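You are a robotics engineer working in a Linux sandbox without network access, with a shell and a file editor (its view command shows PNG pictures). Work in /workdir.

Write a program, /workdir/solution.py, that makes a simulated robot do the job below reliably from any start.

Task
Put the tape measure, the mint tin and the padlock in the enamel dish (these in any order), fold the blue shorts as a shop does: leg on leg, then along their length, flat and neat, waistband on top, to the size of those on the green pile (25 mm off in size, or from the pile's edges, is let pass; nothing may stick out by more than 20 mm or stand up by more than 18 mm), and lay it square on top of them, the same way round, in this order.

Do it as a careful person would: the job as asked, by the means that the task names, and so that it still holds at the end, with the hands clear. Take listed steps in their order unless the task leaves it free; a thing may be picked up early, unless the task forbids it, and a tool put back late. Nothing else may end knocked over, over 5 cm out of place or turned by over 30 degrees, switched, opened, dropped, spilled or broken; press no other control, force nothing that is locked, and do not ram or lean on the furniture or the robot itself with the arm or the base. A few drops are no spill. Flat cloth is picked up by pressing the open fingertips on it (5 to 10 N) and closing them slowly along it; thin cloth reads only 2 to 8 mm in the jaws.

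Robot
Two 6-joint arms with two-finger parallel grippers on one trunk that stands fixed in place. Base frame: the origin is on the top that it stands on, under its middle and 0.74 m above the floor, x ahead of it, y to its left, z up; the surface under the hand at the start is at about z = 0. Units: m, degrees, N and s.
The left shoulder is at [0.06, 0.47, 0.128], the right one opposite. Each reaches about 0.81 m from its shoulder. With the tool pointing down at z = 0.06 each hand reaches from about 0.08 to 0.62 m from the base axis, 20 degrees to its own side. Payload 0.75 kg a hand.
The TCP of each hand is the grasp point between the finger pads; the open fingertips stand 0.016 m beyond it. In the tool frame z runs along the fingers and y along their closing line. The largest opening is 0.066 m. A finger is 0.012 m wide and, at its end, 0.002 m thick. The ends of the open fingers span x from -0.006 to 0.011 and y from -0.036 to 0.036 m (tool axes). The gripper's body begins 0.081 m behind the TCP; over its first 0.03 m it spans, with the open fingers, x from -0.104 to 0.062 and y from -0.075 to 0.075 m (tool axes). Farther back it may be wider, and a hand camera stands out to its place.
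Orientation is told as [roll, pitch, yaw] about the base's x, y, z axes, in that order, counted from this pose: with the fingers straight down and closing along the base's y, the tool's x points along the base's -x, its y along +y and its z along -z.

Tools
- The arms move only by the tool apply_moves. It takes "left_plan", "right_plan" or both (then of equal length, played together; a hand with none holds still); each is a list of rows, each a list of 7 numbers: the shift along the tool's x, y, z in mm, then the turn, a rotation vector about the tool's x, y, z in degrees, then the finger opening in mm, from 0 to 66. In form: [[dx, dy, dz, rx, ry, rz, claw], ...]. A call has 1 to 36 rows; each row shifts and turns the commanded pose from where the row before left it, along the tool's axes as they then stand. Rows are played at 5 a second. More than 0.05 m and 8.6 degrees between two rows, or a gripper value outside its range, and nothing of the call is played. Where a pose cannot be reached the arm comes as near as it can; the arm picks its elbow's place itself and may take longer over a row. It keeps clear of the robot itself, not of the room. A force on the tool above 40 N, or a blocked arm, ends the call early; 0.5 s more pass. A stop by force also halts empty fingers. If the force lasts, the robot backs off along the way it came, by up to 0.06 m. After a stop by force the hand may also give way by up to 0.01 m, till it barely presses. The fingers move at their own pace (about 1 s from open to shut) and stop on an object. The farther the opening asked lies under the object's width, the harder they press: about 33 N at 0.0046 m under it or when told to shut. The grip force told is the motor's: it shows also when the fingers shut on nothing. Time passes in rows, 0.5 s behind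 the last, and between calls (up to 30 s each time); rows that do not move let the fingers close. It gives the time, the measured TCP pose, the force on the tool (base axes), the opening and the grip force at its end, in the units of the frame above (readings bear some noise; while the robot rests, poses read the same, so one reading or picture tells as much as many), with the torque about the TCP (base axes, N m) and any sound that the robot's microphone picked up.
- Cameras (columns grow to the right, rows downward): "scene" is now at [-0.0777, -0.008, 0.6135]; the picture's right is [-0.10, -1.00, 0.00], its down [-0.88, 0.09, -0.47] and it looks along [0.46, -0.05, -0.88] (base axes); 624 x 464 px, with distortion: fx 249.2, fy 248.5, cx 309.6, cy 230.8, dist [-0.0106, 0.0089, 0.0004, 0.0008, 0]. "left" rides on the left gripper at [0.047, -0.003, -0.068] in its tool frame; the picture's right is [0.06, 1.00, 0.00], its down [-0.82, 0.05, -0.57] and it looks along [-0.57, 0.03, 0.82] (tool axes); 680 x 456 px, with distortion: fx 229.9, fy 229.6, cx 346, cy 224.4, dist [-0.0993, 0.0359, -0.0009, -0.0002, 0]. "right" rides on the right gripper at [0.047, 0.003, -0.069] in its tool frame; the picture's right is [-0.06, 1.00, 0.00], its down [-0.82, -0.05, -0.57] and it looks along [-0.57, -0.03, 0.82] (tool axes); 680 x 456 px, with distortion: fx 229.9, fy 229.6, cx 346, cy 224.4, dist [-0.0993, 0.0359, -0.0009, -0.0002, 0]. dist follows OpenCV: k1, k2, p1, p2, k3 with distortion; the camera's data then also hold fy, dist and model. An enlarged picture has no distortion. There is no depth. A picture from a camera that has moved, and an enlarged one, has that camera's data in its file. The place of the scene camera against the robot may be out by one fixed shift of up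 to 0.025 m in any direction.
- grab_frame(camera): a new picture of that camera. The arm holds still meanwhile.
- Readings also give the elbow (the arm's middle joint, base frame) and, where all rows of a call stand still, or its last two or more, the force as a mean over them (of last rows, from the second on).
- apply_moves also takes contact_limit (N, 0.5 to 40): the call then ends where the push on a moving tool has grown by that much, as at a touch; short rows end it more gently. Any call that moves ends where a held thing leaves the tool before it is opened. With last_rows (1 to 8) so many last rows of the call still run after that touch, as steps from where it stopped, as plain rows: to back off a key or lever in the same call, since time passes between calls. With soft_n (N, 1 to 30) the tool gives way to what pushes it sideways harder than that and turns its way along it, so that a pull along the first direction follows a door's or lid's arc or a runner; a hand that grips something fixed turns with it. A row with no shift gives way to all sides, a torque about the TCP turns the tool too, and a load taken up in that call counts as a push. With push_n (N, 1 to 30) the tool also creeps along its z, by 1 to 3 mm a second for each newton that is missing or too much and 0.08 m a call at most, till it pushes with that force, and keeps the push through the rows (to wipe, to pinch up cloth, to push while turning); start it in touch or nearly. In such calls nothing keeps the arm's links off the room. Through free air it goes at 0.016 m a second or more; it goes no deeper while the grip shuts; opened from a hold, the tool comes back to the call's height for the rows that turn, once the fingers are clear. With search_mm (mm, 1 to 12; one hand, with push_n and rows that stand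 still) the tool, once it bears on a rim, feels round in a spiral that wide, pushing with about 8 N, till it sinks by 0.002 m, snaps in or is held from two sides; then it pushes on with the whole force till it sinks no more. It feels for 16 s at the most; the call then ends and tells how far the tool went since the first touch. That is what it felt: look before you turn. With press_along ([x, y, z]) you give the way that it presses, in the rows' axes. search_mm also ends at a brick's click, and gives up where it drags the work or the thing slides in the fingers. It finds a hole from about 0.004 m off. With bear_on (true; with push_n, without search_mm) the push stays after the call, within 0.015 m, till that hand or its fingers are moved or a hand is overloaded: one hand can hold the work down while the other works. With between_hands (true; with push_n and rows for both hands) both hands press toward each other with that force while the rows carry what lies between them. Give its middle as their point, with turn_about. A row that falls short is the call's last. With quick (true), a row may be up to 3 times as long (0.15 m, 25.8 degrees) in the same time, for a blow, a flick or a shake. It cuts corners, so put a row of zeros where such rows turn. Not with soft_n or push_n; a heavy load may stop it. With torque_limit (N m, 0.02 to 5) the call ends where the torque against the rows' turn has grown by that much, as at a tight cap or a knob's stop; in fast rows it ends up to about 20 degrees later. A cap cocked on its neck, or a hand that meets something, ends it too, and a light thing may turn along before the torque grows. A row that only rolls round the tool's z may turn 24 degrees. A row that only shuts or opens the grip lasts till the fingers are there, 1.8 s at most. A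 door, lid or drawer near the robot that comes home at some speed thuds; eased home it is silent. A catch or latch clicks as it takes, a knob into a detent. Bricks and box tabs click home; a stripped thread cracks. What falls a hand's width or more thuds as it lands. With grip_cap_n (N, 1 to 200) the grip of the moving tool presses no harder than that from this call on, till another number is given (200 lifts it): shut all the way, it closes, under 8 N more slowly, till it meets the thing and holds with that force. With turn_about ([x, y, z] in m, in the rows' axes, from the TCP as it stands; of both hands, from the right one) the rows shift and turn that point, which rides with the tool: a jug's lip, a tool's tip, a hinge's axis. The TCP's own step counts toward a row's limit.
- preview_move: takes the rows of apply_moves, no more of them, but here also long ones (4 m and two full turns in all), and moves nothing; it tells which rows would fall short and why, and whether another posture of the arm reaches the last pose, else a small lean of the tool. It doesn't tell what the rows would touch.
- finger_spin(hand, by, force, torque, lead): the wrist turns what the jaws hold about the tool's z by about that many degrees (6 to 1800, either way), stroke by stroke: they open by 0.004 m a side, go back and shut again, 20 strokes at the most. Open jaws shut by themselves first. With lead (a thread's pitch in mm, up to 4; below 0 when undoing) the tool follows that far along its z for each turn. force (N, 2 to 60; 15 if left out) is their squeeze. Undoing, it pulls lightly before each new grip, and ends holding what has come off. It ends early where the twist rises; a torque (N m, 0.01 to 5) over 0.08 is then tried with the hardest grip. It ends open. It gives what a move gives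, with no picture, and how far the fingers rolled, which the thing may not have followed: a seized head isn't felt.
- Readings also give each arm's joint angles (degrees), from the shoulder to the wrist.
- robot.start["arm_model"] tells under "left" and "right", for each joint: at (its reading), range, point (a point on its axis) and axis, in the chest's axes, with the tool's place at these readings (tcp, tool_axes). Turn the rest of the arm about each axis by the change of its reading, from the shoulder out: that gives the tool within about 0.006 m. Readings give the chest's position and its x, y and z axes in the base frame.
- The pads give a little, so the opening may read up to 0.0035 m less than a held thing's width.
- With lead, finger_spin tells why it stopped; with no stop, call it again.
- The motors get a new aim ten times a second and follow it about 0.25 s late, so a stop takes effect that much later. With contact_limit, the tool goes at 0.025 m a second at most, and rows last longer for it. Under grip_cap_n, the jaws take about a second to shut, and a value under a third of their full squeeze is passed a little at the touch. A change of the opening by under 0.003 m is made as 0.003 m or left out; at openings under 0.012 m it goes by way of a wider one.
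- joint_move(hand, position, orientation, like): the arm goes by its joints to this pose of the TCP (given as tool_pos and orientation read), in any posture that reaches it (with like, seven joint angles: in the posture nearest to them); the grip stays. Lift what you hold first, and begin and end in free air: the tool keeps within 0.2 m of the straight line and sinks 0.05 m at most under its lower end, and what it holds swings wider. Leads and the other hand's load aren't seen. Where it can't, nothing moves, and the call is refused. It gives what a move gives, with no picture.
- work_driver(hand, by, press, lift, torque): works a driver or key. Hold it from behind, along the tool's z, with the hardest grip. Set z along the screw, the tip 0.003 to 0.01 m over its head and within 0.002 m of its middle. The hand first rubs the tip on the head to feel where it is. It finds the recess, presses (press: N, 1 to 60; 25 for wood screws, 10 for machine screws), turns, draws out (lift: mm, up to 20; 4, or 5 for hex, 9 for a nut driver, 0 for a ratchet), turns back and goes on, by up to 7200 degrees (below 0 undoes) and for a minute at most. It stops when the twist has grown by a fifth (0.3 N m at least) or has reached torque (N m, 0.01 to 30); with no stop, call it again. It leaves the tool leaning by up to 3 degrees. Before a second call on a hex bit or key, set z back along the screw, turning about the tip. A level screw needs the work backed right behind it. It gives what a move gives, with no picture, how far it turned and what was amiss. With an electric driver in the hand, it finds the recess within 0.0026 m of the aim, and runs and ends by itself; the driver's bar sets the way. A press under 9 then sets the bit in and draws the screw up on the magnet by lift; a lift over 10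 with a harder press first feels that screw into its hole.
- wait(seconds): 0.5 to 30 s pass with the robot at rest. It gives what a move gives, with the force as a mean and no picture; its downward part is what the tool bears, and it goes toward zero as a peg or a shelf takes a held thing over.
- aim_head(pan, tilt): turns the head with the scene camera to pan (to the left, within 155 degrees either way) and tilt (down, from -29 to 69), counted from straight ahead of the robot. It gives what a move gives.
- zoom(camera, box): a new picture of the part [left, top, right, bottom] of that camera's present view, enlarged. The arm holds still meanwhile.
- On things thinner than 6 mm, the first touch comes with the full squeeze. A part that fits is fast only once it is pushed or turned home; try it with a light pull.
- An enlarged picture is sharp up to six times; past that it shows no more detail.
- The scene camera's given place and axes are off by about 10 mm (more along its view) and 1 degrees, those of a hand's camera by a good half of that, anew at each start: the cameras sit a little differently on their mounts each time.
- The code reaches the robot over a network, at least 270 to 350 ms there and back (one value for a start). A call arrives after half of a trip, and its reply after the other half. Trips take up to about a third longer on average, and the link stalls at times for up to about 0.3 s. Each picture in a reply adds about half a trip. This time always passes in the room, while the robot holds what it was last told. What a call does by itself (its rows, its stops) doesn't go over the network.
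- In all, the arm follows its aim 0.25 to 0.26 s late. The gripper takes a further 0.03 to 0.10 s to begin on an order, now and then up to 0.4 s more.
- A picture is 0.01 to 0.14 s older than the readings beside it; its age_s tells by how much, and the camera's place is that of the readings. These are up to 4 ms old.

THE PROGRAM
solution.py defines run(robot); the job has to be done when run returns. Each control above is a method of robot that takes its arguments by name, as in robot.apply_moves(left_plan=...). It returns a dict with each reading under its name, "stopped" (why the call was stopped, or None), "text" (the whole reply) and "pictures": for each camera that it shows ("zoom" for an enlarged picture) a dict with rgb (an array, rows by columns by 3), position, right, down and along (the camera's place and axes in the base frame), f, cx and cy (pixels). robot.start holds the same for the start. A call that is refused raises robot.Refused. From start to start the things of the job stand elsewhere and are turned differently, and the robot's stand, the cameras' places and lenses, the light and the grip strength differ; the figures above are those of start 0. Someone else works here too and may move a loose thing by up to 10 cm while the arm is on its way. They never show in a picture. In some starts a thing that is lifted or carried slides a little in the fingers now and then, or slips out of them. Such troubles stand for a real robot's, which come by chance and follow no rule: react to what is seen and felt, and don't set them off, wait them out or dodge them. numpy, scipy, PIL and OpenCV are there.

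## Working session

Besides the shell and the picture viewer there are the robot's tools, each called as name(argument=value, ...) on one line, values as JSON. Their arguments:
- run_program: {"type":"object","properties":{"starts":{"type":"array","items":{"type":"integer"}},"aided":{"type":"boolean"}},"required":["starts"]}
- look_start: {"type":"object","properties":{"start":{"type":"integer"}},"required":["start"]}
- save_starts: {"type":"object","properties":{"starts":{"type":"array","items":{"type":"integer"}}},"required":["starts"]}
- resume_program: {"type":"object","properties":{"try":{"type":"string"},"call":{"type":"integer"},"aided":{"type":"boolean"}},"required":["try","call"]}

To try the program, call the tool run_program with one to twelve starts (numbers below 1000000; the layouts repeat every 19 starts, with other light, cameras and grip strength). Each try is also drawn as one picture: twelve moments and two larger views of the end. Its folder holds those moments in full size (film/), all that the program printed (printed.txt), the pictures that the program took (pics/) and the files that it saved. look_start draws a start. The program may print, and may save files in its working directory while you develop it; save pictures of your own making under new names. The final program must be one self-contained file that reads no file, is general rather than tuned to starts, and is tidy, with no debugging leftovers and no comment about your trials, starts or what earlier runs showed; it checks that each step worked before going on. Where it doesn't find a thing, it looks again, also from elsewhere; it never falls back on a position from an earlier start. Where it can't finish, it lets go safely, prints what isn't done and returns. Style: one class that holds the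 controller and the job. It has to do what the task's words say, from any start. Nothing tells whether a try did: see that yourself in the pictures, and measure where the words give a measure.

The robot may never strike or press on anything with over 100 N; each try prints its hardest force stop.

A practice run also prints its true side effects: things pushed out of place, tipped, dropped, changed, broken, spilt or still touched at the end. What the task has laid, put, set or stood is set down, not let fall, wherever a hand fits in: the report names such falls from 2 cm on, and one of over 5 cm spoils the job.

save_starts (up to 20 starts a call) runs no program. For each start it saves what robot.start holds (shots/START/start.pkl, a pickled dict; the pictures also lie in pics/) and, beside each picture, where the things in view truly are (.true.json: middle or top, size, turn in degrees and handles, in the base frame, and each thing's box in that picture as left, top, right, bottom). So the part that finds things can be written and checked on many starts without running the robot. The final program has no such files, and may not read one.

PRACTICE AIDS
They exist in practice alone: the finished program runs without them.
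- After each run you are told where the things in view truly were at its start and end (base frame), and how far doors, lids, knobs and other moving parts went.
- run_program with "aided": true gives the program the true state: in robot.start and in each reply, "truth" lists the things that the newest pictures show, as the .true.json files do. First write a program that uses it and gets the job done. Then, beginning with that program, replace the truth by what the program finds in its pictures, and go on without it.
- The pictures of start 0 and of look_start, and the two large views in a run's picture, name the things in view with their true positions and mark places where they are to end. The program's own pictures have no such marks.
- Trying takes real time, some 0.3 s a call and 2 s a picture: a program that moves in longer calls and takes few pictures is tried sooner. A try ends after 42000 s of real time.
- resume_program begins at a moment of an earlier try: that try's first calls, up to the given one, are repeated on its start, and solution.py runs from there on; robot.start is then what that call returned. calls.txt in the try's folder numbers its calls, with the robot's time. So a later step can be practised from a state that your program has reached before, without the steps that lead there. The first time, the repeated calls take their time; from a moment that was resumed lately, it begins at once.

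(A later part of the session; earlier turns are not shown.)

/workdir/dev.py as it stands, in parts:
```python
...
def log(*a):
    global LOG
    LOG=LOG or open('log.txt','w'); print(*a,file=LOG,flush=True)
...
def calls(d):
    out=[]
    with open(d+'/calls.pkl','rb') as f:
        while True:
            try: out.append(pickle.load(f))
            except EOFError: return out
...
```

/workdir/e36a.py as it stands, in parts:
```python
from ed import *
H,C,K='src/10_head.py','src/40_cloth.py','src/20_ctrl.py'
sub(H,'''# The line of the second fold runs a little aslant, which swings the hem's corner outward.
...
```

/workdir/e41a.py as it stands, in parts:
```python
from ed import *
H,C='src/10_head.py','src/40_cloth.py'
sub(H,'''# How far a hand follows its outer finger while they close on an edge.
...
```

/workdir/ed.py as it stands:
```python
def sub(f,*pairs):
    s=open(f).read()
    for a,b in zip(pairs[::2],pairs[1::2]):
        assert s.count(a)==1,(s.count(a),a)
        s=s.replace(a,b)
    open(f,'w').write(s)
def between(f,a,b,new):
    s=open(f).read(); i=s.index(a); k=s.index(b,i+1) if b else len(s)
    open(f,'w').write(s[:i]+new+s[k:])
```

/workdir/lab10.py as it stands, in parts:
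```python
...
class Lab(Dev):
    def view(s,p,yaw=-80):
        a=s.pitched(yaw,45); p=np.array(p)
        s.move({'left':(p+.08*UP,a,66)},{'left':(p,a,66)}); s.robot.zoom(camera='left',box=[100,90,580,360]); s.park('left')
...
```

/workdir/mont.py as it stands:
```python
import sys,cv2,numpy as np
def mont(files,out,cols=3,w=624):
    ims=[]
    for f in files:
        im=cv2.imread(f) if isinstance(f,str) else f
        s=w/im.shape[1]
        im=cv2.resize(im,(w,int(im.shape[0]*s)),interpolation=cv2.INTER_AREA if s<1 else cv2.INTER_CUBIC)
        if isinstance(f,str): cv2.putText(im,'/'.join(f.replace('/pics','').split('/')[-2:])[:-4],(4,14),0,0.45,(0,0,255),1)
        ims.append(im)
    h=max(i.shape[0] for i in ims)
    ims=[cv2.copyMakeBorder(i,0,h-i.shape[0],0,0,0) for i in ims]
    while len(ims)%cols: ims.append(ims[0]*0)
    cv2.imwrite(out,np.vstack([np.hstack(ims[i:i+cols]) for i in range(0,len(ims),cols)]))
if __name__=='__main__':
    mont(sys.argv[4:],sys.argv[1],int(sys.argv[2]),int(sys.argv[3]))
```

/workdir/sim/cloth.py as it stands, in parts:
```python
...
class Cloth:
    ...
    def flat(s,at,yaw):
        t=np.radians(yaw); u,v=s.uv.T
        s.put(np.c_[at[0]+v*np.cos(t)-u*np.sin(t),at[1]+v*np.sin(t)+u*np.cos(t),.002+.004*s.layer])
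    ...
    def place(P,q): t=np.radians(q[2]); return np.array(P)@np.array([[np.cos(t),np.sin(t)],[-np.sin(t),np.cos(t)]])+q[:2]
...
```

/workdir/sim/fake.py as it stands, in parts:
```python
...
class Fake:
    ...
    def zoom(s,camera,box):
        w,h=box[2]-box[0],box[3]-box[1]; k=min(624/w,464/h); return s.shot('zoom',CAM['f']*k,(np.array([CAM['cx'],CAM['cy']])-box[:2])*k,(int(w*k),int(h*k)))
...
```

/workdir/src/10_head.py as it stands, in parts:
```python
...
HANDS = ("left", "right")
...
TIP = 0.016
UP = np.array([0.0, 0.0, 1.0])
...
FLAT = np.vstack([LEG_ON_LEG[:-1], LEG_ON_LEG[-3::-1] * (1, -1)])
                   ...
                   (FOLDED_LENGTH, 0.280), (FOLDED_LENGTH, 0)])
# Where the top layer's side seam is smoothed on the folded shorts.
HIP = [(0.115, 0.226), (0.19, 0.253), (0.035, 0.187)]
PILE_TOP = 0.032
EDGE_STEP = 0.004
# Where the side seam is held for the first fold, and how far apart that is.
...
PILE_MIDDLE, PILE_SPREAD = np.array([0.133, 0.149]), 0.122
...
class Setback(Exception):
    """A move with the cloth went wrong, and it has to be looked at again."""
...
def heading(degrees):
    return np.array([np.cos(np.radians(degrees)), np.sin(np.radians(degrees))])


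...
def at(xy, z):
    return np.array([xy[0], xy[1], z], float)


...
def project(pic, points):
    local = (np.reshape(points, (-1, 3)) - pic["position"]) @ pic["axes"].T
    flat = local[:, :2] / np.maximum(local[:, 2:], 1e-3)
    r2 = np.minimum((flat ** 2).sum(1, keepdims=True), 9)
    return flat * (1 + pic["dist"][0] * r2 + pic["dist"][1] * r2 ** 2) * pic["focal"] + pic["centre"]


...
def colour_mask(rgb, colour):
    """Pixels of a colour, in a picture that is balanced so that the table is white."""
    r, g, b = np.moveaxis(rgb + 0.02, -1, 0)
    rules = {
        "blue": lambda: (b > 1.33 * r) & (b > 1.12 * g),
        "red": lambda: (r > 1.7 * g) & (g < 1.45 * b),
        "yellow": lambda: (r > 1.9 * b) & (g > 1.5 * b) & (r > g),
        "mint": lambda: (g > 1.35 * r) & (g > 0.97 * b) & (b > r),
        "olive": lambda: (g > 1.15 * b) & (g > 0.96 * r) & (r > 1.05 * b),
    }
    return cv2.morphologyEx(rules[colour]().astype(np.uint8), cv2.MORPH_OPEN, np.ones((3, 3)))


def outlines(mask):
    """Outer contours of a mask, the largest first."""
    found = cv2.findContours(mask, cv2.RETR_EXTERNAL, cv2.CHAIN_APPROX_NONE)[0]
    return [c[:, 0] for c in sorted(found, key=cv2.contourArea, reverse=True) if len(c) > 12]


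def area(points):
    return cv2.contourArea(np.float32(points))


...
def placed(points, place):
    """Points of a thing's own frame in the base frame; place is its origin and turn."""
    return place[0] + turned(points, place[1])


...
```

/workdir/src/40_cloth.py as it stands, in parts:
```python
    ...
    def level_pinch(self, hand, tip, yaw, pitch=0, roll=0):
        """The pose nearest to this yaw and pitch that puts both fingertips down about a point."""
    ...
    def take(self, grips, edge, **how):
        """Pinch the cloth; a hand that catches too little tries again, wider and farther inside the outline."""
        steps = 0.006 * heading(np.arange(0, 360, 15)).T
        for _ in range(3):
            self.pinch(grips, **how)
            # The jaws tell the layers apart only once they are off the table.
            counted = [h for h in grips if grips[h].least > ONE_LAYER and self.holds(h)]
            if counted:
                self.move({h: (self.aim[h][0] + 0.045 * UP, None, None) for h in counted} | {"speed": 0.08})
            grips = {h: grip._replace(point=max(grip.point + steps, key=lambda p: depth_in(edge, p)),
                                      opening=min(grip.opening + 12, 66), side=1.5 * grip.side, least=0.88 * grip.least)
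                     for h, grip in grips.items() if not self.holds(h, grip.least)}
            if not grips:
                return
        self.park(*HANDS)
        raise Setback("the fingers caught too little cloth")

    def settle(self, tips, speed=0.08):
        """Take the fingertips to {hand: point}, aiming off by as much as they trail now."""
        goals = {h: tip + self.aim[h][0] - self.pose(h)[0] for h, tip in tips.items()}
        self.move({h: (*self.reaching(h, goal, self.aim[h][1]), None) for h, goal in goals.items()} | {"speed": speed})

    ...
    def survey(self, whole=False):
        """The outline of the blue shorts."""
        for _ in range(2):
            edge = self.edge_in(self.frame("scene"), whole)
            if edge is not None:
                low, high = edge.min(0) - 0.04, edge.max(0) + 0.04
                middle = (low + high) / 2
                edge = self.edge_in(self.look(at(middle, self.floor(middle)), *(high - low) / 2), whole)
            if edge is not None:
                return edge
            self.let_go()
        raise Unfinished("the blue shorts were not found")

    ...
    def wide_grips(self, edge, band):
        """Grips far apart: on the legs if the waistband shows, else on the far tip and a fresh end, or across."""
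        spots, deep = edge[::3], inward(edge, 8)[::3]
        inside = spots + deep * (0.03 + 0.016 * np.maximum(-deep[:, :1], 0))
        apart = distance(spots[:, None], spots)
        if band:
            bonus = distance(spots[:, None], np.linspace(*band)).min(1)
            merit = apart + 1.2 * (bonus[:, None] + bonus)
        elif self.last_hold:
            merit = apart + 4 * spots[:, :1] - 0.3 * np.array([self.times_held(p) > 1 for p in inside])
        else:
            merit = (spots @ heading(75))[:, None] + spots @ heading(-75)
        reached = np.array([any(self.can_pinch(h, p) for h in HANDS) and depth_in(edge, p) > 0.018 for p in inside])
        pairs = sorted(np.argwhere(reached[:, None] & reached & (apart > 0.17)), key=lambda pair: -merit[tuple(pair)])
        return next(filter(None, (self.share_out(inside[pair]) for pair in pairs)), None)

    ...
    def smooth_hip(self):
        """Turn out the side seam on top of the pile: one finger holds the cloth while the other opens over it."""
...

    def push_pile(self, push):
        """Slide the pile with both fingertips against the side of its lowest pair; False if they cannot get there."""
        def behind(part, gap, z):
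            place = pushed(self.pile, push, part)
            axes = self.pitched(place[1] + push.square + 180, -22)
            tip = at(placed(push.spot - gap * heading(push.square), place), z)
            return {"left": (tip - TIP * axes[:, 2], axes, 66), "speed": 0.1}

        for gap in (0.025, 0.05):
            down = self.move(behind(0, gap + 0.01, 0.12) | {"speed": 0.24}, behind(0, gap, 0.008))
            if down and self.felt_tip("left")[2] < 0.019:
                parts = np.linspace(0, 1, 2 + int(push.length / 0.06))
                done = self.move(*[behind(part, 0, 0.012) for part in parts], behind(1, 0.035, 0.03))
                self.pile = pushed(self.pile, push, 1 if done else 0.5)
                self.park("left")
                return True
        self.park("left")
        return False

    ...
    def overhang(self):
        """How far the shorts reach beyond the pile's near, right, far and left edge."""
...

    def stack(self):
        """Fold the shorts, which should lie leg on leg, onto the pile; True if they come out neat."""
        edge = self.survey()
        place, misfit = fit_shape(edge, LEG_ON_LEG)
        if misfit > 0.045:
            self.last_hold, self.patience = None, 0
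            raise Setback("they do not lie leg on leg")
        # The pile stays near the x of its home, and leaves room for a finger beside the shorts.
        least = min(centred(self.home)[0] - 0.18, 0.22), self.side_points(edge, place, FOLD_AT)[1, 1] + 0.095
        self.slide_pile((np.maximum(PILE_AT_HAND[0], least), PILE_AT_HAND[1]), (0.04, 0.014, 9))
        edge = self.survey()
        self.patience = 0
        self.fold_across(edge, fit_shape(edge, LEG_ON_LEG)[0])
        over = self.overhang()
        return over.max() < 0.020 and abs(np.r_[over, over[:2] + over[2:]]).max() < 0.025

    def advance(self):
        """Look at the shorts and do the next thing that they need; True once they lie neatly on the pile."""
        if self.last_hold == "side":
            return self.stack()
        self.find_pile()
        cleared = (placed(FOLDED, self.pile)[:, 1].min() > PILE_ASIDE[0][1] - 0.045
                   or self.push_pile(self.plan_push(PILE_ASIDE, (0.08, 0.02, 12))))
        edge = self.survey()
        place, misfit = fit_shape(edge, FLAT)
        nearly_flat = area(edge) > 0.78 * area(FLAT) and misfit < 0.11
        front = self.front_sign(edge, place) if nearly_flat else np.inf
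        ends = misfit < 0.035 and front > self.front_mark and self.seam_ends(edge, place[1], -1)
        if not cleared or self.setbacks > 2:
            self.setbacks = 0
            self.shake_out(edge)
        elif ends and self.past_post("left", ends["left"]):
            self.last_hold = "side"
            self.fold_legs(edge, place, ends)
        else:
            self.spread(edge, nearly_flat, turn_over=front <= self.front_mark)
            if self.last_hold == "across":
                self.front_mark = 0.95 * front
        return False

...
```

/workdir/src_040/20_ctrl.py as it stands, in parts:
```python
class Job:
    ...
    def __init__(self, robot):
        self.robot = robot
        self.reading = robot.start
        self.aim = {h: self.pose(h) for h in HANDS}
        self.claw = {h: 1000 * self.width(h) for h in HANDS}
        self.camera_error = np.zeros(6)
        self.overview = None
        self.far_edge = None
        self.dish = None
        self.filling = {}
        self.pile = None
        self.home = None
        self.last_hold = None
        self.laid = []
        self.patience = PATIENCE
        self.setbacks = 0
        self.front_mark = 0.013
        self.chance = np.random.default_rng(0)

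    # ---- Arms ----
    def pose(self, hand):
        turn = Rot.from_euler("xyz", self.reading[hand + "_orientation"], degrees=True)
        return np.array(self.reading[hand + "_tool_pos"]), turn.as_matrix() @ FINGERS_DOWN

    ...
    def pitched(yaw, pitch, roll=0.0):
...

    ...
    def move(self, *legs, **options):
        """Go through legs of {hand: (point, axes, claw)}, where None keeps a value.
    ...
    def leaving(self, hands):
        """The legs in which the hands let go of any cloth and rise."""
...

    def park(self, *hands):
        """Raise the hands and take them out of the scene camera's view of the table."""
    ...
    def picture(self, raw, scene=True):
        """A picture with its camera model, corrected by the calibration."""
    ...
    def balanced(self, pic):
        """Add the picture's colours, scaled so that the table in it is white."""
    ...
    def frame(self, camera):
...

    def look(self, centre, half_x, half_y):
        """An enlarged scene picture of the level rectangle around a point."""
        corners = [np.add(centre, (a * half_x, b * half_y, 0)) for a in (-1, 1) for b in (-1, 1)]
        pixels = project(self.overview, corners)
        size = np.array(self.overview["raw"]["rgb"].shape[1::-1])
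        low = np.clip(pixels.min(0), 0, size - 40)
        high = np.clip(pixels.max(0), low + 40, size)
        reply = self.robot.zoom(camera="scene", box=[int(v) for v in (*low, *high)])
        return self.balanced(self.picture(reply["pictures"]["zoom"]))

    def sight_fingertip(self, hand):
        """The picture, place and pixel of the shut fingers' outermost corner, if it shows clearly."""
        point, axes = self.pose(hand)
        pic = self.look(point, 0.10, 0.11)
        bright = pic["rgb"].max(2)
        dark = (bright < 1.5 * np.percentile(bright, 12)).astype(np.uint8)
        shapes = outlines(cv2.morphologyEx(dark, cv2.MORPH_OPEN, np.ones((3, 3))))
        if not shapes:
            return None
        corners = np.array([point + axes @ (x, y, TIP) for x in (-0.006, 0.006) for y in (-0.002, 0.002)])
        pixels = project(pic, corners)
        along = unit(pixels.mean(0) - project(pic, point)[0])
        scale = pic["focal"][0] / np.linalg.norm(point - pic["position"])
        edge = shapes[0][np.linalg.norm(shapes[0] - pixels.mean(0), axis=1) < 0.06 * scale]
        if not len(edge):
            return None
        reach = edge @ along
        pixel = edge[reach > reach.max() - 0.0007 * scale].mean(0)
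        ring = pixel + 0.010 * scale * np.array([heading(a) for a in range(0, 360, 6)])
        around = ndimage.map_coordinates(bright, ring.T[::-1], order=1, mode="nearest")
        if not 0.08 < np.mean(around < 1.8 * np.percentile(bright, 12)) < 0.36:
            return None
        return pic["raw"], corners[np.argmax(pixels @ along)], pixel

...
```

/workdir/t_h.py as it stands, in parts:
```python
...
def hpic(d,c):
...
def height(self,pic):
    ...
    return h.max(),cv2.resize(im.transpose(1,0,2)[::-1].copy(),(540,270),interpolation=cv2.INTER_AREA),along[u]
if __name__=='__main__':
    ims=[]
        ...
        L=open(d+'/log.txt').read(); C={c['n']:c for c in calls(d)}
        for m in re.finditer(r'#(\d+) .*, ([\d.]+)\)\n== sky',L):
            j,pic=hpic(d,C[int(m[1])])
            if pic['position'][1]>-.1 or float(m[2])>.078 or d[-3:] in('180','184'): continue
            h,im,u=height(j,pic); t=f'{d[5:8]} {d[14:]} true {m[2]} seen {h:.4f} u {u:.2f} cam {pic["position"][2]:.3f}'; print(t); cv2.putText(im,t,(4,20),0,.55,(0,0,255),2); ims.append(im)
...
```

```bash
cd /workdir; cat sol041.py; cat brief.sh; cat ed.py; cat t_meas.py
```

```text
import sys; sys.path.insert(0,'/workdir')
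from dev import *
import job
class Stop(Exception): pass
class Dev(Job):
    cap=2900
    def overhang(s):
        o=super().overhang(); log('== overhang','held' if s.holds('left') else 'free',o); return o
    def fold_across(s,e,p):
        log('== strip',p,round(fit_shape(e,LEG_ON_LEG)[1],3),'pile',s.pile); super().fold_across(e,p)
    def smooth_hip(s):
        s.overhang(); super().smooth_hip()
    def stack(s):
        ok=super().stack(); log('== accepted',ok); return ok
    def survey(s,whole=False):
        e=super().survey(whole)
        if not whole: log('  area %.2f flat %.3f strip %.3f'%(area(e)/area(FLAT),fit_shape(e,FLAT)[1],fit_shape(e,LEG_ON_LEG)[1]))
        return e
    def spread(s,*a,**k):
        if time.time()-s.robot.t0>s.cap: raise Stop('time')
        super().spread(*a,**k); log('  hold',s.last_hold,[t for _,t in s.laid])
    def shake_out(s,e):
        if time.time()-s.robot.t0>s.cap: raise Stop('time')
        log('  hold SHAKE'); super().shake_out(e)
    def hang(s):
        d=super().hang(); log('  span %.3f drop %.2f'%(s.span(),d)); return d
    def let_go(s):
        if sys.exc_info()[1]: log('  setback',sys.exc_info()[1])
        super().let_go()
trace(Dev,'find_waistband','wide_grips','end_grips','corner_grips','seam_ends','plan_push','side_lane','front_sign','push_pile')
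def run(robot,cls=Dev):
    j=make(cls,robot)
    try:
        try: j.run()
        except Stop as e: log('STOP',e); print('STOP',e); j.check_dish()
    except Exception: log(traceback.format_exc()); print(traceback.format_exc()[-300:])
for d in runs/$1_*; do echo "== ${d##*start} $(grep variant $d/log.txt) $(grep -oE '^#[0-9]+ [0-9.]+\|[0-9]+' $d/log.txt | tail -1)"; awk '/^#[0-9]+ survey .*zoom/{n=$1} /^  area/{printf "| %s a%s f%s ",n,$2,$4} /^  span/{printf "s%s d%s ",$2,$4} /^  hold/{printf "%s ",$2} /^  setback/{printf "!%s-%s ",$3,$4} /> front_sign/{printf "front%.3f ",$4} /^== accepted/{printf " ACC %s ",$3} /> slide_pile/{printf "pile%.3f ",$4} /== overhang/{sub(/== overhang/,""); printf "%s",$0}' $d/log.txt | sed 's/0\././g'; echo; done
def sub(f,*pairs):
    s=open(f).read()
    for a,b in zip(pairs[::2],pairs[1::2]):
        assert s.count(a)==1,(s.count(a),a)
        s=s.replace(a,b)
    open(f,'w').write(s)
def between(f,a,b,new):
    s=open(f).read(); i=s.index(a); k=s.index(b,i+1) if b else len(s)
    open(f,'w').write(s[:i]+new+s[k:])
import sys,glob,re
from dev import *
for d in sorted(sum([glob.glob(f'runs/{a}_*') for a in sys.argv[1:]],[])):
    L=open(d+'/log.txt').read(); C={c['n']:c for c in calls(d)}
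    for m in re.finditer(r'#(\d+) overhang.*\n(.*)',L):
        c=C[int(m[1])]; T=c['reply'].get('truth')
        if not T: continue
        b=[t for t in T if 'blue' in t['name']][0]; g=max([t for t in T if 'green' in t['name']],key=lambda t:t['centre'][2])
        pass
        P=(np.array(g['centre'][:2])-turned((.139,.1585),g['yaw']-90),g['yaw']-90); f=lambda p:(1000*within(np.array(p)[...,:2],P)).round().astype(int).tolist()
        e=c['state']['pile']; lo=np.array(f(b['corners']+b['own_corners']))
        print(d[5:8],d[14:],'top',b['top_z'],'box',lo.min(0),lo.max(0)-(278,317),'own',f(b['own_corners']),'mid',f(b['centre']),'est',f(placed((.139,.1585),e))-np.array([139,158]),round(e[1]-P[1]),m[2][11:])
```

```bash
cd /workdir; export OMP_NUM_THREADS=1; cp -r src src_041; cat > e44.py <<'EOF'
from ed import *
H,C,K='src/10_head.py','src/20_ctrl.py','src/40_cloth.py'
sub(H,'''# Where the top layer's side seam is smoothed on the folded shorts.
HIP = [(0.115, 0.226), (0.19, 0.253), (0.035, 0.187)]
PILE_TOP = 0.032
''','''# Where the top layer's side seam is smoothed on the folded shorts, and where their fold is pressed.
HIP = [(0.115, 0.226), (0.19, 0.253), (0.035, 0.187)]
CREASE = [(0.228, 0.21), (0.228, 0.13), (0.225, 0.05)]
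# The top of the pile, and the highest that flat shorts reach on it.
PILE_TOP, NEAT_TOP = 0.032, 0.071
''',
'''        "red": lambda''','''        "pale blue": lambda: (b > 1.14 * r) & (b > 1.08 * g) & (g < 1.45 * r) & (b > 0.2),
        "red": lambda''')
between(C,'    def look(self','    def sight_fingertip','''    def enlarged(self, camera, view, points):
        """An enlarged picture of the part of a camera's view that holds these points."""
        pixels = project(view, points)
        size = np.array(view["raw"]["rgb"].shape[1::-1])
        low = np.clip(pixels.min(0), 0, size - 40)
        high = np.clip(pixels.max(0), low + 40, size)
        reply = self.robot.zoom(camera=camera, box=[int(v) for v in (*low, *high)])
        return self.balanced(self.picture(reply["pictures"]["zoom"], camera == "scene"))

    def look(self, centre, half_x, half_y):
        """An enlarged scene picture of the level rectangle around a point."""
        corners = [np.add(centre, (a * half_x, b * half_y, 0)) for a in (-1, 1) for b in (-1, 1)]
        return self.enlarged("scene", self.overview, corners)

''')
sub(C,'''        self.front_mark = 0.013
''','''        self.front_mark = 0.013
        self.top_mark = NEAT_TOP
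''')
between(K,'    def smooth_hip','    def push_pile','''    def dab(self, tip, yaw, roll, openings, force):
        """Press the left fingertips on the stacked shorts; if they open meanwhile, the inner one stays in its place."""
        point, axes = self.level_pinch("left", tip, yaw, roll=roll)
        self.move(*self.leaving(["left"]), {"left": (point + 0.06 * UP, axes, openings[0])},
                  {"left": (point, None, None), "speed": 0.14})
        opened = point + np.ptp(openings) / 2000 * axes[:, 1], None, openings[1]
        self.move({"left": (None, None, None), "rows": 2}, {"left": opened, "rows": 5},
                  push_n=force, press_along=(-UP @ axes).tolist())
        self.aim["left"] = self.pose("left")[0], axes

    def smooth(self):
        """Turn out the side seam on top of the pile, and press the fold flat."""
        out = self.pile[1] + 100
        for spot in placed(HIP, self.pile):
            self.dab(at(spot - 0.045 * heading(out), PILE_TOP + 0.014), out - 90, -5, (0, 66), 3)
        for spot in placed(CREASE, self.pile):
            self.dab(at(spot, PILE_TOP + 0.020), self.pile[1], 0, (30, 30), 8)
        self.park("left")

''')
sub(K,'''        self.park(*HANDS)
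        self.smooth_hip()
''','''        self.park(*HANDS)
''',
'''    def stack(self):
''','''    def skyline(self, pic):
        """The top of the shorts over the pile's foot, in a level picture of the pile's right side."""
        side, heights = placed(np.outer(np.arange(-0.09, 0.37, 0.004), (1, 0)), self.pile), np.arange(-0.05, 0.13, 0.0005)
        pixels = project(pic, [at(point, z) for point in side for z in heights]).reshape(len(side), -1, 2)
        rgb = cv2.remap(pic["rgb"], np.float32(pixels), None, cv2.INTER_LINEAR, borderMode=cv2.BORDER_REPLICATE)
        shapes = outlines(colour_mask(rgb, "pale blue"))
        if not shapes:
            raise Setback("the shorts do not show on the pile")
        level, along = shapes[0].T
        stretch = np.arange(*np.percentile(along, (20, 70)).astype(int))
        feet = np.argmax(ndimage.median_filter(rgb[stretch].mean(2), (9, 1)) < 0.45, axis=1)
        return np.max(heights[level] - np.polyval(np.polyfit(stretch, heights[feet], 1), along))

    def stack_height(self):
        """How high the shorts reach on the pile, seen by the right hand's camera from that same height."""
        tip, axes = at(placed((PILE_MIDDLE[0], -0.32), self.pile), 0.018), self.pitched(self.pile[1] + 90, 27)
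        point = tip - TIP * axes[:, 2]
        self.move({"right": (at(point, 0.12), axes, 66)}, {"right": (point, None, None)})
        self.settle({"right": tip})
        window = [at(placed((along, 0), self.pile), z) for along in (-0.10, 0.38) for z in (-0.07, 0.17)]
        pic = self.enlarged("right", self.frame("right"), window)
        self.park("right")
        return self.skyline(pic)

    def lies_square(self):
        over = self.overhang()
        return over.max() < 0.020 and abs(np.r_[over, over[:2] + over[2:]]).max() < 0.025

    def stack(self):
''',
'''        over = self.overhang()
        return over.max() < 0.020 and abs(np.r_[over, over[:2] + over[2:]]).max() < 0.025

    def advance''','''        for _ in range(2):
            self.smooth()
            if not self.lies_square():
                raise Setback("they do not lie square on the pile")
            if self.stack_height() < self.top_mark:
                return
        self.top_mark += 0.002
        raise Setback("they do not lie flat on the pile")

    def advance''',
'''onto the pile; True if they come out neat."""''','''onto the pile, and make sure that they are neat."""''',
'''            return self.stack()
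''','''            self.stack()
            return True
''',
'area(edge) > 0.78 * area(FLAT) and','area(edge) > 0.84 * area(FLAT) and',
'merit = apart + 1.2 * (bonus[:, None] + bonus)','merit = apart + 1.2 * (bonus[:, None] + bonus) - 0.25 * (apart < 0.29)')
EOF
python3 e44.py && sh build.sh; cat > t_h2.py <<'EOF'
"""t_h2.py RUN..: job.skyline on the side views"""
import sys,re,glob,json
from vw import *
from mont import mont
from t_h import hpic
def show(self,pic):
    side, heights = placed(np.outer(np.arange(-0.09, 0.37, 0.004), (1, 0)), self.pile), np.arange(-0.05, 0.13, 0.0005)
    pixels = project(pic, [at(point, z) for point in side for z in heights]).reshape(len(side), -1, 2)
    rgb = cv2.remap(pic["rgb"], np.float32(pixels), None, cv2.INTER_LINEAR, borderMode=cv2.BORDER_REPLICATE)
    sk=outlines(colour_mask(rgb,'pale blue'))[0]; level,along=sk.T
    stretch = np.arange(*np.percentile(along, (20, 70)).astype(int))
    feet = np.argmax(ndimage.median_filter(rgb[stretch].mean(2), (9, 1)) < 0.45, axis=1)
    g=np.polyfit(stretch, heights[feet], 1); h=heights[level]-np.polyval(g,along)
    im=(255*np.clip(rgb[...,::-1],0,1)**.7).astype(np.uint8).copy()
    for z,u in sk: im[u,z]=(0,255,255)
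    for u in range(len(side)): im[u,np.clip(int((np.polyval(g,u)+.05)/.0005),0,359)]=(0,0,255)
    z,u=sk[h.argmax()]; im[u,max(z-3,0):z+4]=(0,0,255)
    return cv2.resize(im.transpose(1,0,2)[::-1].copy(),(540,270),interpolation=cv2.INTER_AREA),-.09+.004*u
if __name__=='__main__':
    ims=[]
    for d in sorted(sum([glob.glob(f'runs/{a}_*') for a in sys.argv[1:]],[])):
        L=open(d+'/log.txt').read(); C={c['n']:c for c in calls(d)}
        for m in list(re.finditer(r'#(\d+) .*, ([\d.]+)\)\n== sky',L))+list(re.finditer(r'#(\d+) (?:enlarged|stack_height) \S+ (?:.*, ([\d.]+)\))?\n(?:#.*\n)*== height',L)):
            c=C[int(m[1])]
            if c['name']!='zoom': c=C[int(m[1])+1]
            j,pic=hpic(d,c)
            if pic['position'][1]>-.1 or d[-3:] in('180','184'): continue
            im,u=show(j,pic); t=f'{d[5:8]} {d[14:]} true {m[2]} seen {j.skyline(pic):.4f} u {u:.2f} cam {pic["position"][2]:.3f}'; print(t); cv2.putText(im,t,(4,20),0,.55,(0,0,255),2); ims.append(im)
    mont(ims[:25],'v/a.png',4,480)
EOF
python3 t_h2.py 039 040 042 043
```

```text
039 152 true 0.065 seen 0.0758 u 0.19 cam 0.087
039 152 true 0.065 seen 0.0740 u 0.24 cam 0.086
039 155 true 0.07 seen 0.0768 u 0.14 cam 0.087
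039 155 true 0.068 seen 0.0748 u 0.21 cam 0.088
039 157 true 0.065 seen 0.0740 u 0.10 cam 0.087
039 157 true 0.062 seen 0.0706 u 0.11 cam 0.088
039 159 true 0.074 seen 0.0774 u 0.21 cam 0.086
039 159 true 0.07 seen 0.0759 u 0.21 cam 0.089
039 162 true 0.068 seen 0.0737 u 0.23 cam 0.087
039 162 true 0.069 seen 0.0715 u 0.23 cam 0.087
039 163 true 0.07 seen 0.0738 u 0.24 cam 0.087
039 163 true 0.07 seen 0.0742 u 0.25 cam 0.089
039 168 true 0.07 seen 0.0732 u 0.13 cam 0.086
039 168 true 0.071 seen 0.0703 u 0.17 cam 0.086
040 171 true 0.099 seen 0.1227 u 0.05 cam 0.089
040 171 true 0.088 seen 0.1091 u 0.08 cam 0.085
040 172 true 0.075 seen 0.0840 u 0.11 cam 0.087
040 172 true 0.067 seen 0.0797 u 0.11 cam 0.088
040 173 true 0.067 seen 0.1003 u 0.37 cam 0.088
040 173 true 0.066 seen 0.0950 u 0.37 cam 0.088
040 174 true 0.077 seen 0.0811 u 0.18 cam 0.087
040 174 true 0.073 seen 0.0802 u 0.18 cam 0.088
040 175 true 0.09 seen 0.1197 u 0.11 cam 0.087
040 179 true 0.07 seen 0.0733 u 0.17 cam 0.088
040 179 true 0.069 seen 0.0729 u 0.08 cam 0.087
040 183 true 0.072 seen 0.0800 u 0.23 cam 0.088
040 183 true 0.071 seen 0.0783 u 0.23 cam 0.087
040 186 true 0.071 seen 0.0776 u 0.18 cam 0.087
040 186 true 0.064 seen 0.0742 u 0.20 cam 0.088
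042 194 true 0.069 seen 0.0688 u 0.19 cam 0.068
043 194 true 0.067 seen 0.0657 u 0.03 cam 0.068
```

View /workdir/v/a.png

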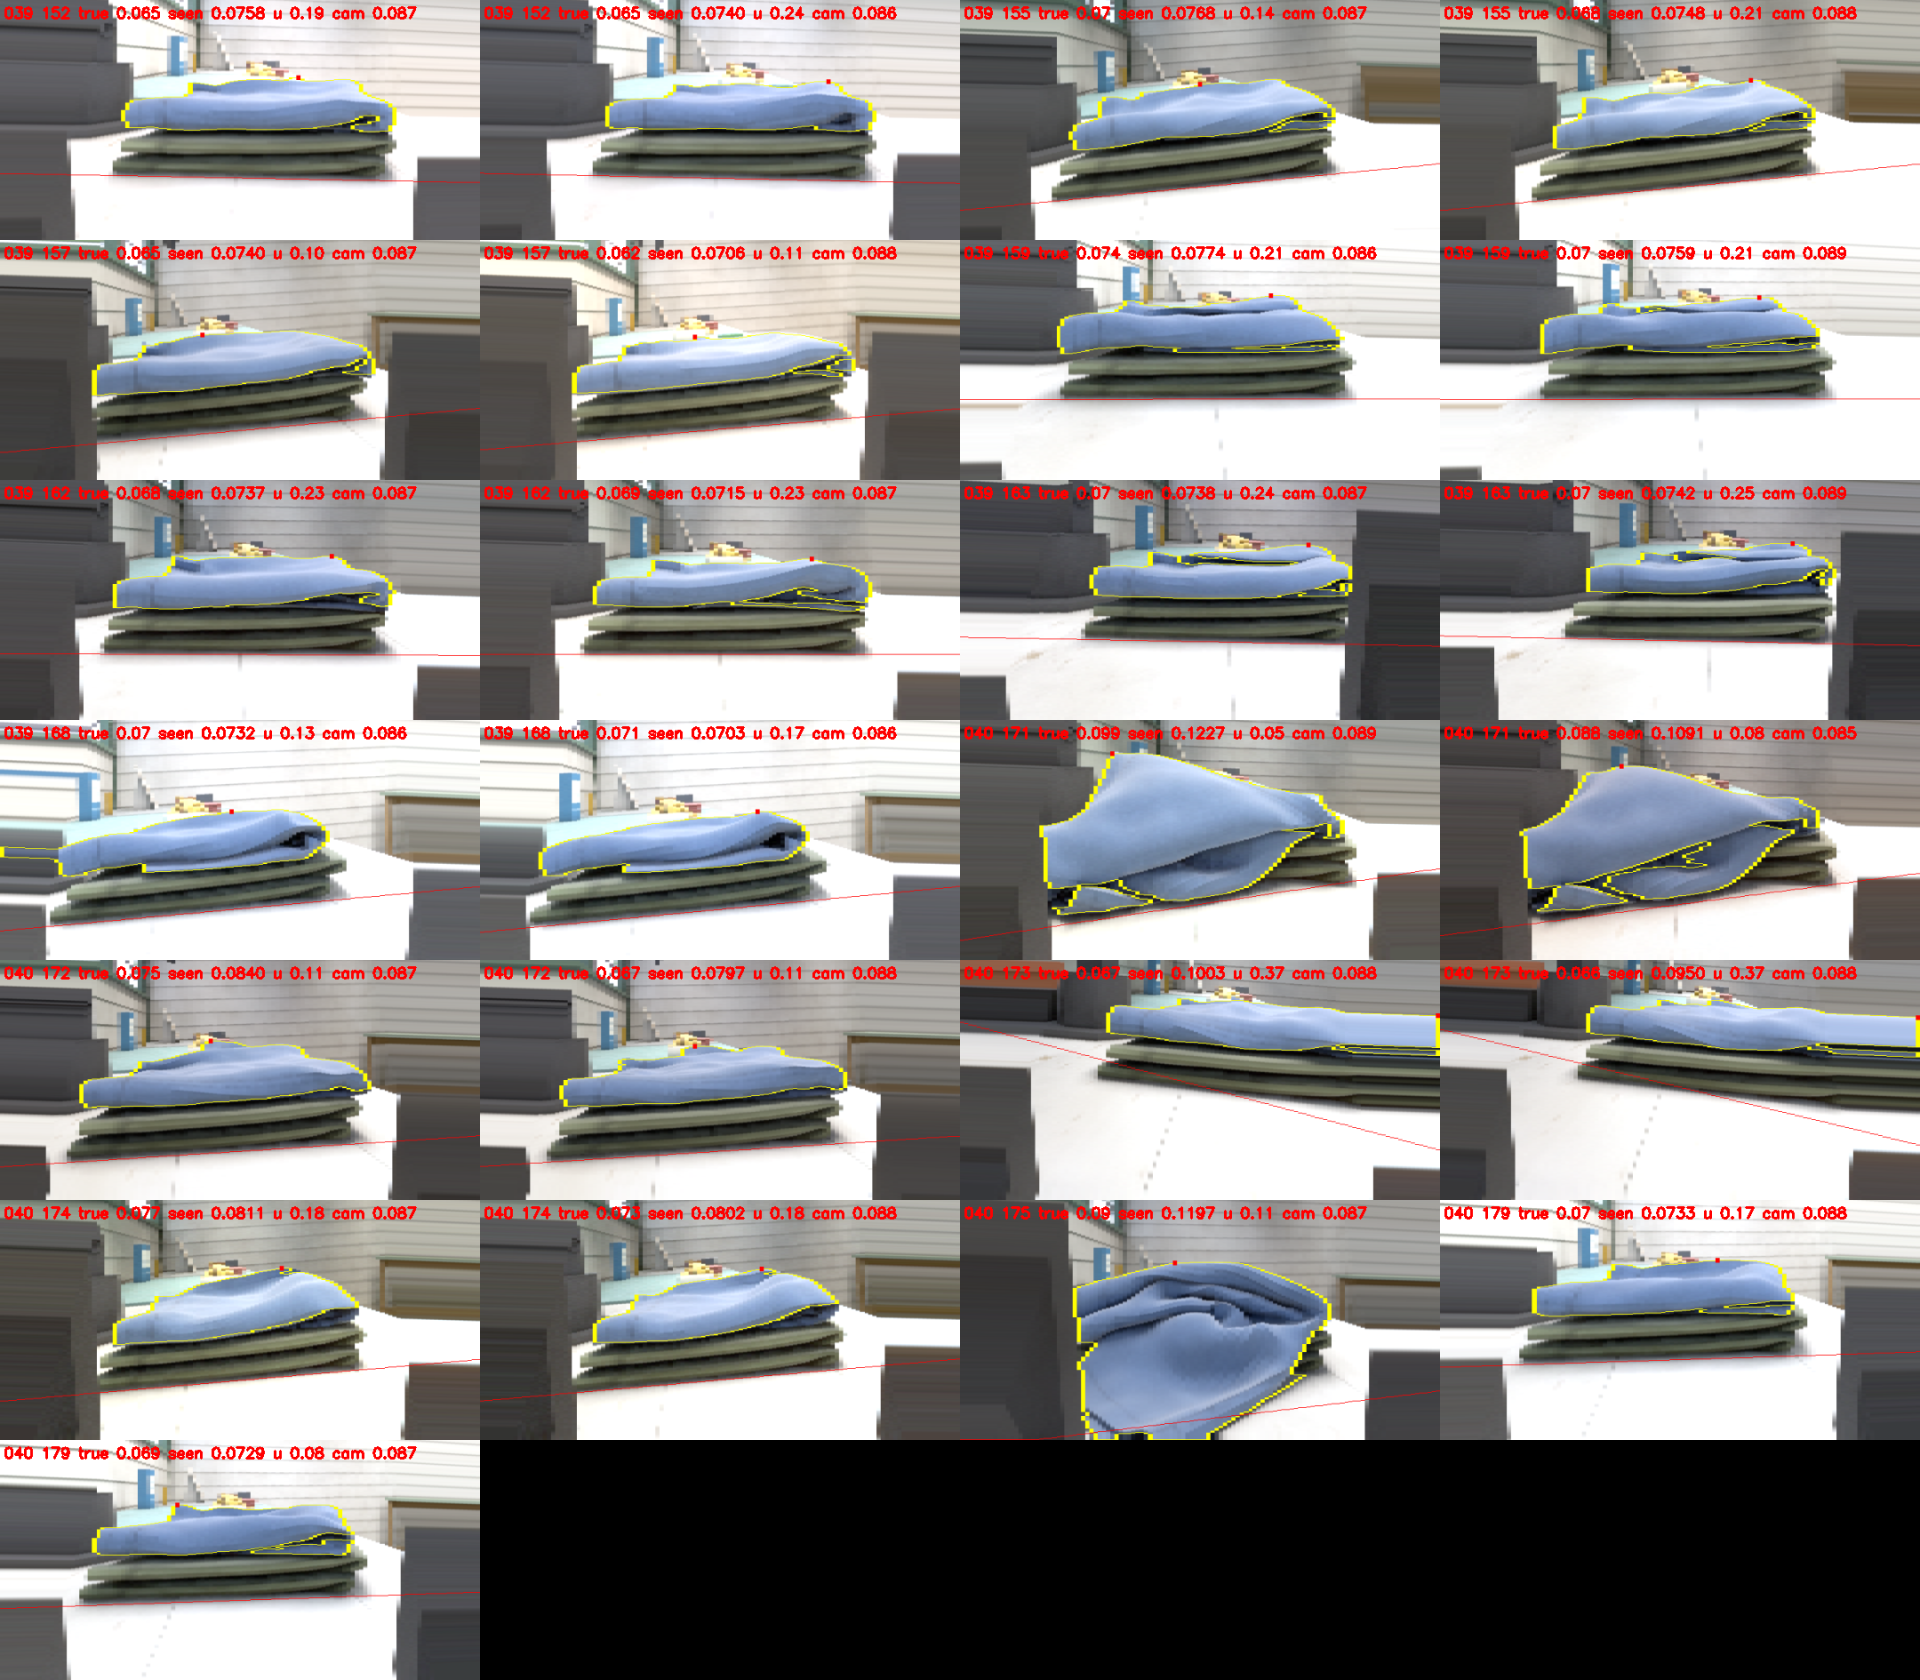

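```bash
cd /workdir; export OMP_NUM_THREADS=1; cat > t_h3.py <<'EOF'
import sys,re,glob,json
from vw import *
from mont import mont
from t_h import hpic
ims=[]
for d in sorted(sum([glob.glob(f'runs/{a}_*') for a in sys.argv[1:]],[])):
    L=open(d+'/log.txt').read(); C={c['n']:c for c in calls(d)}
    for m in list(re.finditer(r'#(\d+) .*, ([\d.]+)\)\n== sky',L))[:1]:
        j,pic=hpic(d,C[int(m[1])])
        side, heights = placed(np.outer(np.arange(-0.09, 0.37, 0.004), (1, 0)), j.pile), np.arange(-0.05, 0.13, 0.0005)
        pixels = project(pic, [at(point, z) for point in side for z in heights]).reshape(len(side), -1, 2)
        rgb = cv2.remap(pic["rgb"], np.float32(pixels), None, cv2.INTER_LINEAR, borderMode=cv2.BORDER_REPLICATE)
        r,g,b=np.moveaxis(rgb+.02,-1,0)
        loose=cv2.morphologyEx(((b>1.14*r)&(b>1.08*g)&(b>.2)).astype(np.uint8),cv2.MORPH_OPEN,np.ones((3,3)))
        lab,n=ndimage.label(loose); out=[]
        for k in np.argsort(-np.bincount(lab.ravel())[1:])[:2]+1:
            s=lab==k; q=lambda x:np.percentile(x[s],(5,50,95)).round(2)
            out.append(f"n{s.sum()} g/r{q(g/r)} (g-r)/(b-g){q((g-r)/(b-g+1e-6))}")
        print(d[14:],*out)
        im=(255*np.clip(rgb[...,::-1],0,1)**.7).astype(np.uint8).copy(); im[colour_mask(rgb,'pale blue')>0,2]=255
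        ims.append(cv2.resize(im.transpose(1,0,2)[::-1].copy(),(540,270),interpolation=cv2.INTER_AREA))
mont(ims[-12:],'v/a.png',4,400)
EOF
python3 t_h3.py 039 040 042 043
```

```text
152 n4080 g/r[1.08 1.22 1.29] (g-r)/(b-g)[0.33 0.47 0.58] n166 g/r[1.09 1.64 1.72] (g-r)/(b-g)[0.85 1.15 1.26]
155 n3996 g/r[1.11 1.23 1.29] (g-r)/(b-g)[0.48 0.56 0.73] n170 g/r[1.11 1.25 1.34] (g-r)/(b-g)[0.45 0.57 0.9 ]
157 n4303 g/r[1.07 1.2  1.27] (g-r)/(b-g)[0.39 0.53 0.61] n194 g/r[1.24 1.62 1.73] (g-r)/(b-g)[1.21 1.29 1.43]
159 n4415 g/r[1.13 1.29 1.38] (g-r)/(b-g)[0.45 0.52 0.66] n43 g/r[1.17 1.71 1.75] (g-r)/(b-g)[1.01 1.1  1.17]
162 n4263 g/r[1.09 1.21 1.38] (g-r)/(b-g)[0.39 0.49 1.09] n109 g/r[1.07 1.2  1.26] (g-r)/(b-g)[0.3  0.38 0.48]
163 n3822 g/r[1.1  1.24 1.34] (g-r)/(b-g)[0.41 0.5  0.66] n261 g/r[1.13 1.79 1.88] (g-r)/(b-g)[1.02 1.1  1.34]
168 n4432 g/r[1.12 1.26 1.35] (g-r)/(b-g)[0.43 0.52 0.68] n476 g/r[1.14 1.69 1.79] (g-r)/(b-g)[0.97 1.09 1.21]
171 n10831 g/r[1.11 1.24 1.28] (g-r)/(b-g)[0.5  0.61 0.71] n38 g/r[1.35 1.72 1.78] (g-r)/(b-g)[1.26 1.36 1.65]
172 n4435 g/r[1.08 1.21 1.28] (g-r)/(b-g)[0.39 0.5  0.66] n73 g/r[1.18 1.76 1.8 ] (g-r)/(b-g)[1.21 1.26 1.77]
173 n4692 g/r[1.1  1.19 1.28] (g-r)/(b-g)[0.43 0.51 0.66] n134 g/r[1.22 1.73 1.88] (g-r)/(b-g)[1.09 1.22 1.62]
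174 n3893 g/r[1.09 1.21 1.29] (g-r)/(b-g)[0.56 0.65 0.8 ] n82 g/r[1.47 1.71 1.8 ] (g-r)/(b-g)[1.4  1.54 2.1 ]
175 n12513 g/r[1.13 1.27 1.38] (g-r)/(b-g)[0.45 0.51 0.55]
179 n4076 g/r[1.13 1.29 1.36] (g-r)/(b-g)[0.45 0.51 0.61] n241 g/r[1.2  1.71 1.79] (g-r)/(b-g)[1.   1.11 1.22]
180 n10182 g/r[1.13 1.29 1.39] (g-r)/(b-g)[0.45 0.51 0.58] n403 g/r[1.06 1.1  1.39] (g-r)/(b-g)[0.45 0.53 0.73]
183 n4890 g/r[1.09 1.22 1.3 ] (g-r)/(b-g)[0.41 0.5  0.58] n141 g/r[1.22 1.7  1.76] (g-r)/(b-g)[1.2  1.26 1.45]
184 n5135 g/r[1.13 1.26 1.47] (g-r)/(b-g)[0.45 0.51 0.68] n214 g/r[1.36 1.83 1.89] (g-r)/(b-g)[1.1  1.15 1.27]
186 n4111 g/r[1.11 1.24 1.32] (g-r)/(b-g)[0.45 0.52 0.65] n60 g/r[1.44 1.77 1.83] (g-r)/(b-g)[1.13 1.19 1.36]
194 n2810 g/r[1.11 1.23 1.33] (g-r)/(b-g)[0.46 0.56 0.78] n273 g/r[1.19 1.79 1.88] (g-r)/(b-g)[1.18 1.26 1.43]
194 n2883 g/r[1.12 1.25 1.33] (g-r)/(b-g)[0.46 0.57 0.78] n287 g/r[1.39 1.76 1.85] (g-r)/(b-g)[1.17 1.26 1.4 ]
```

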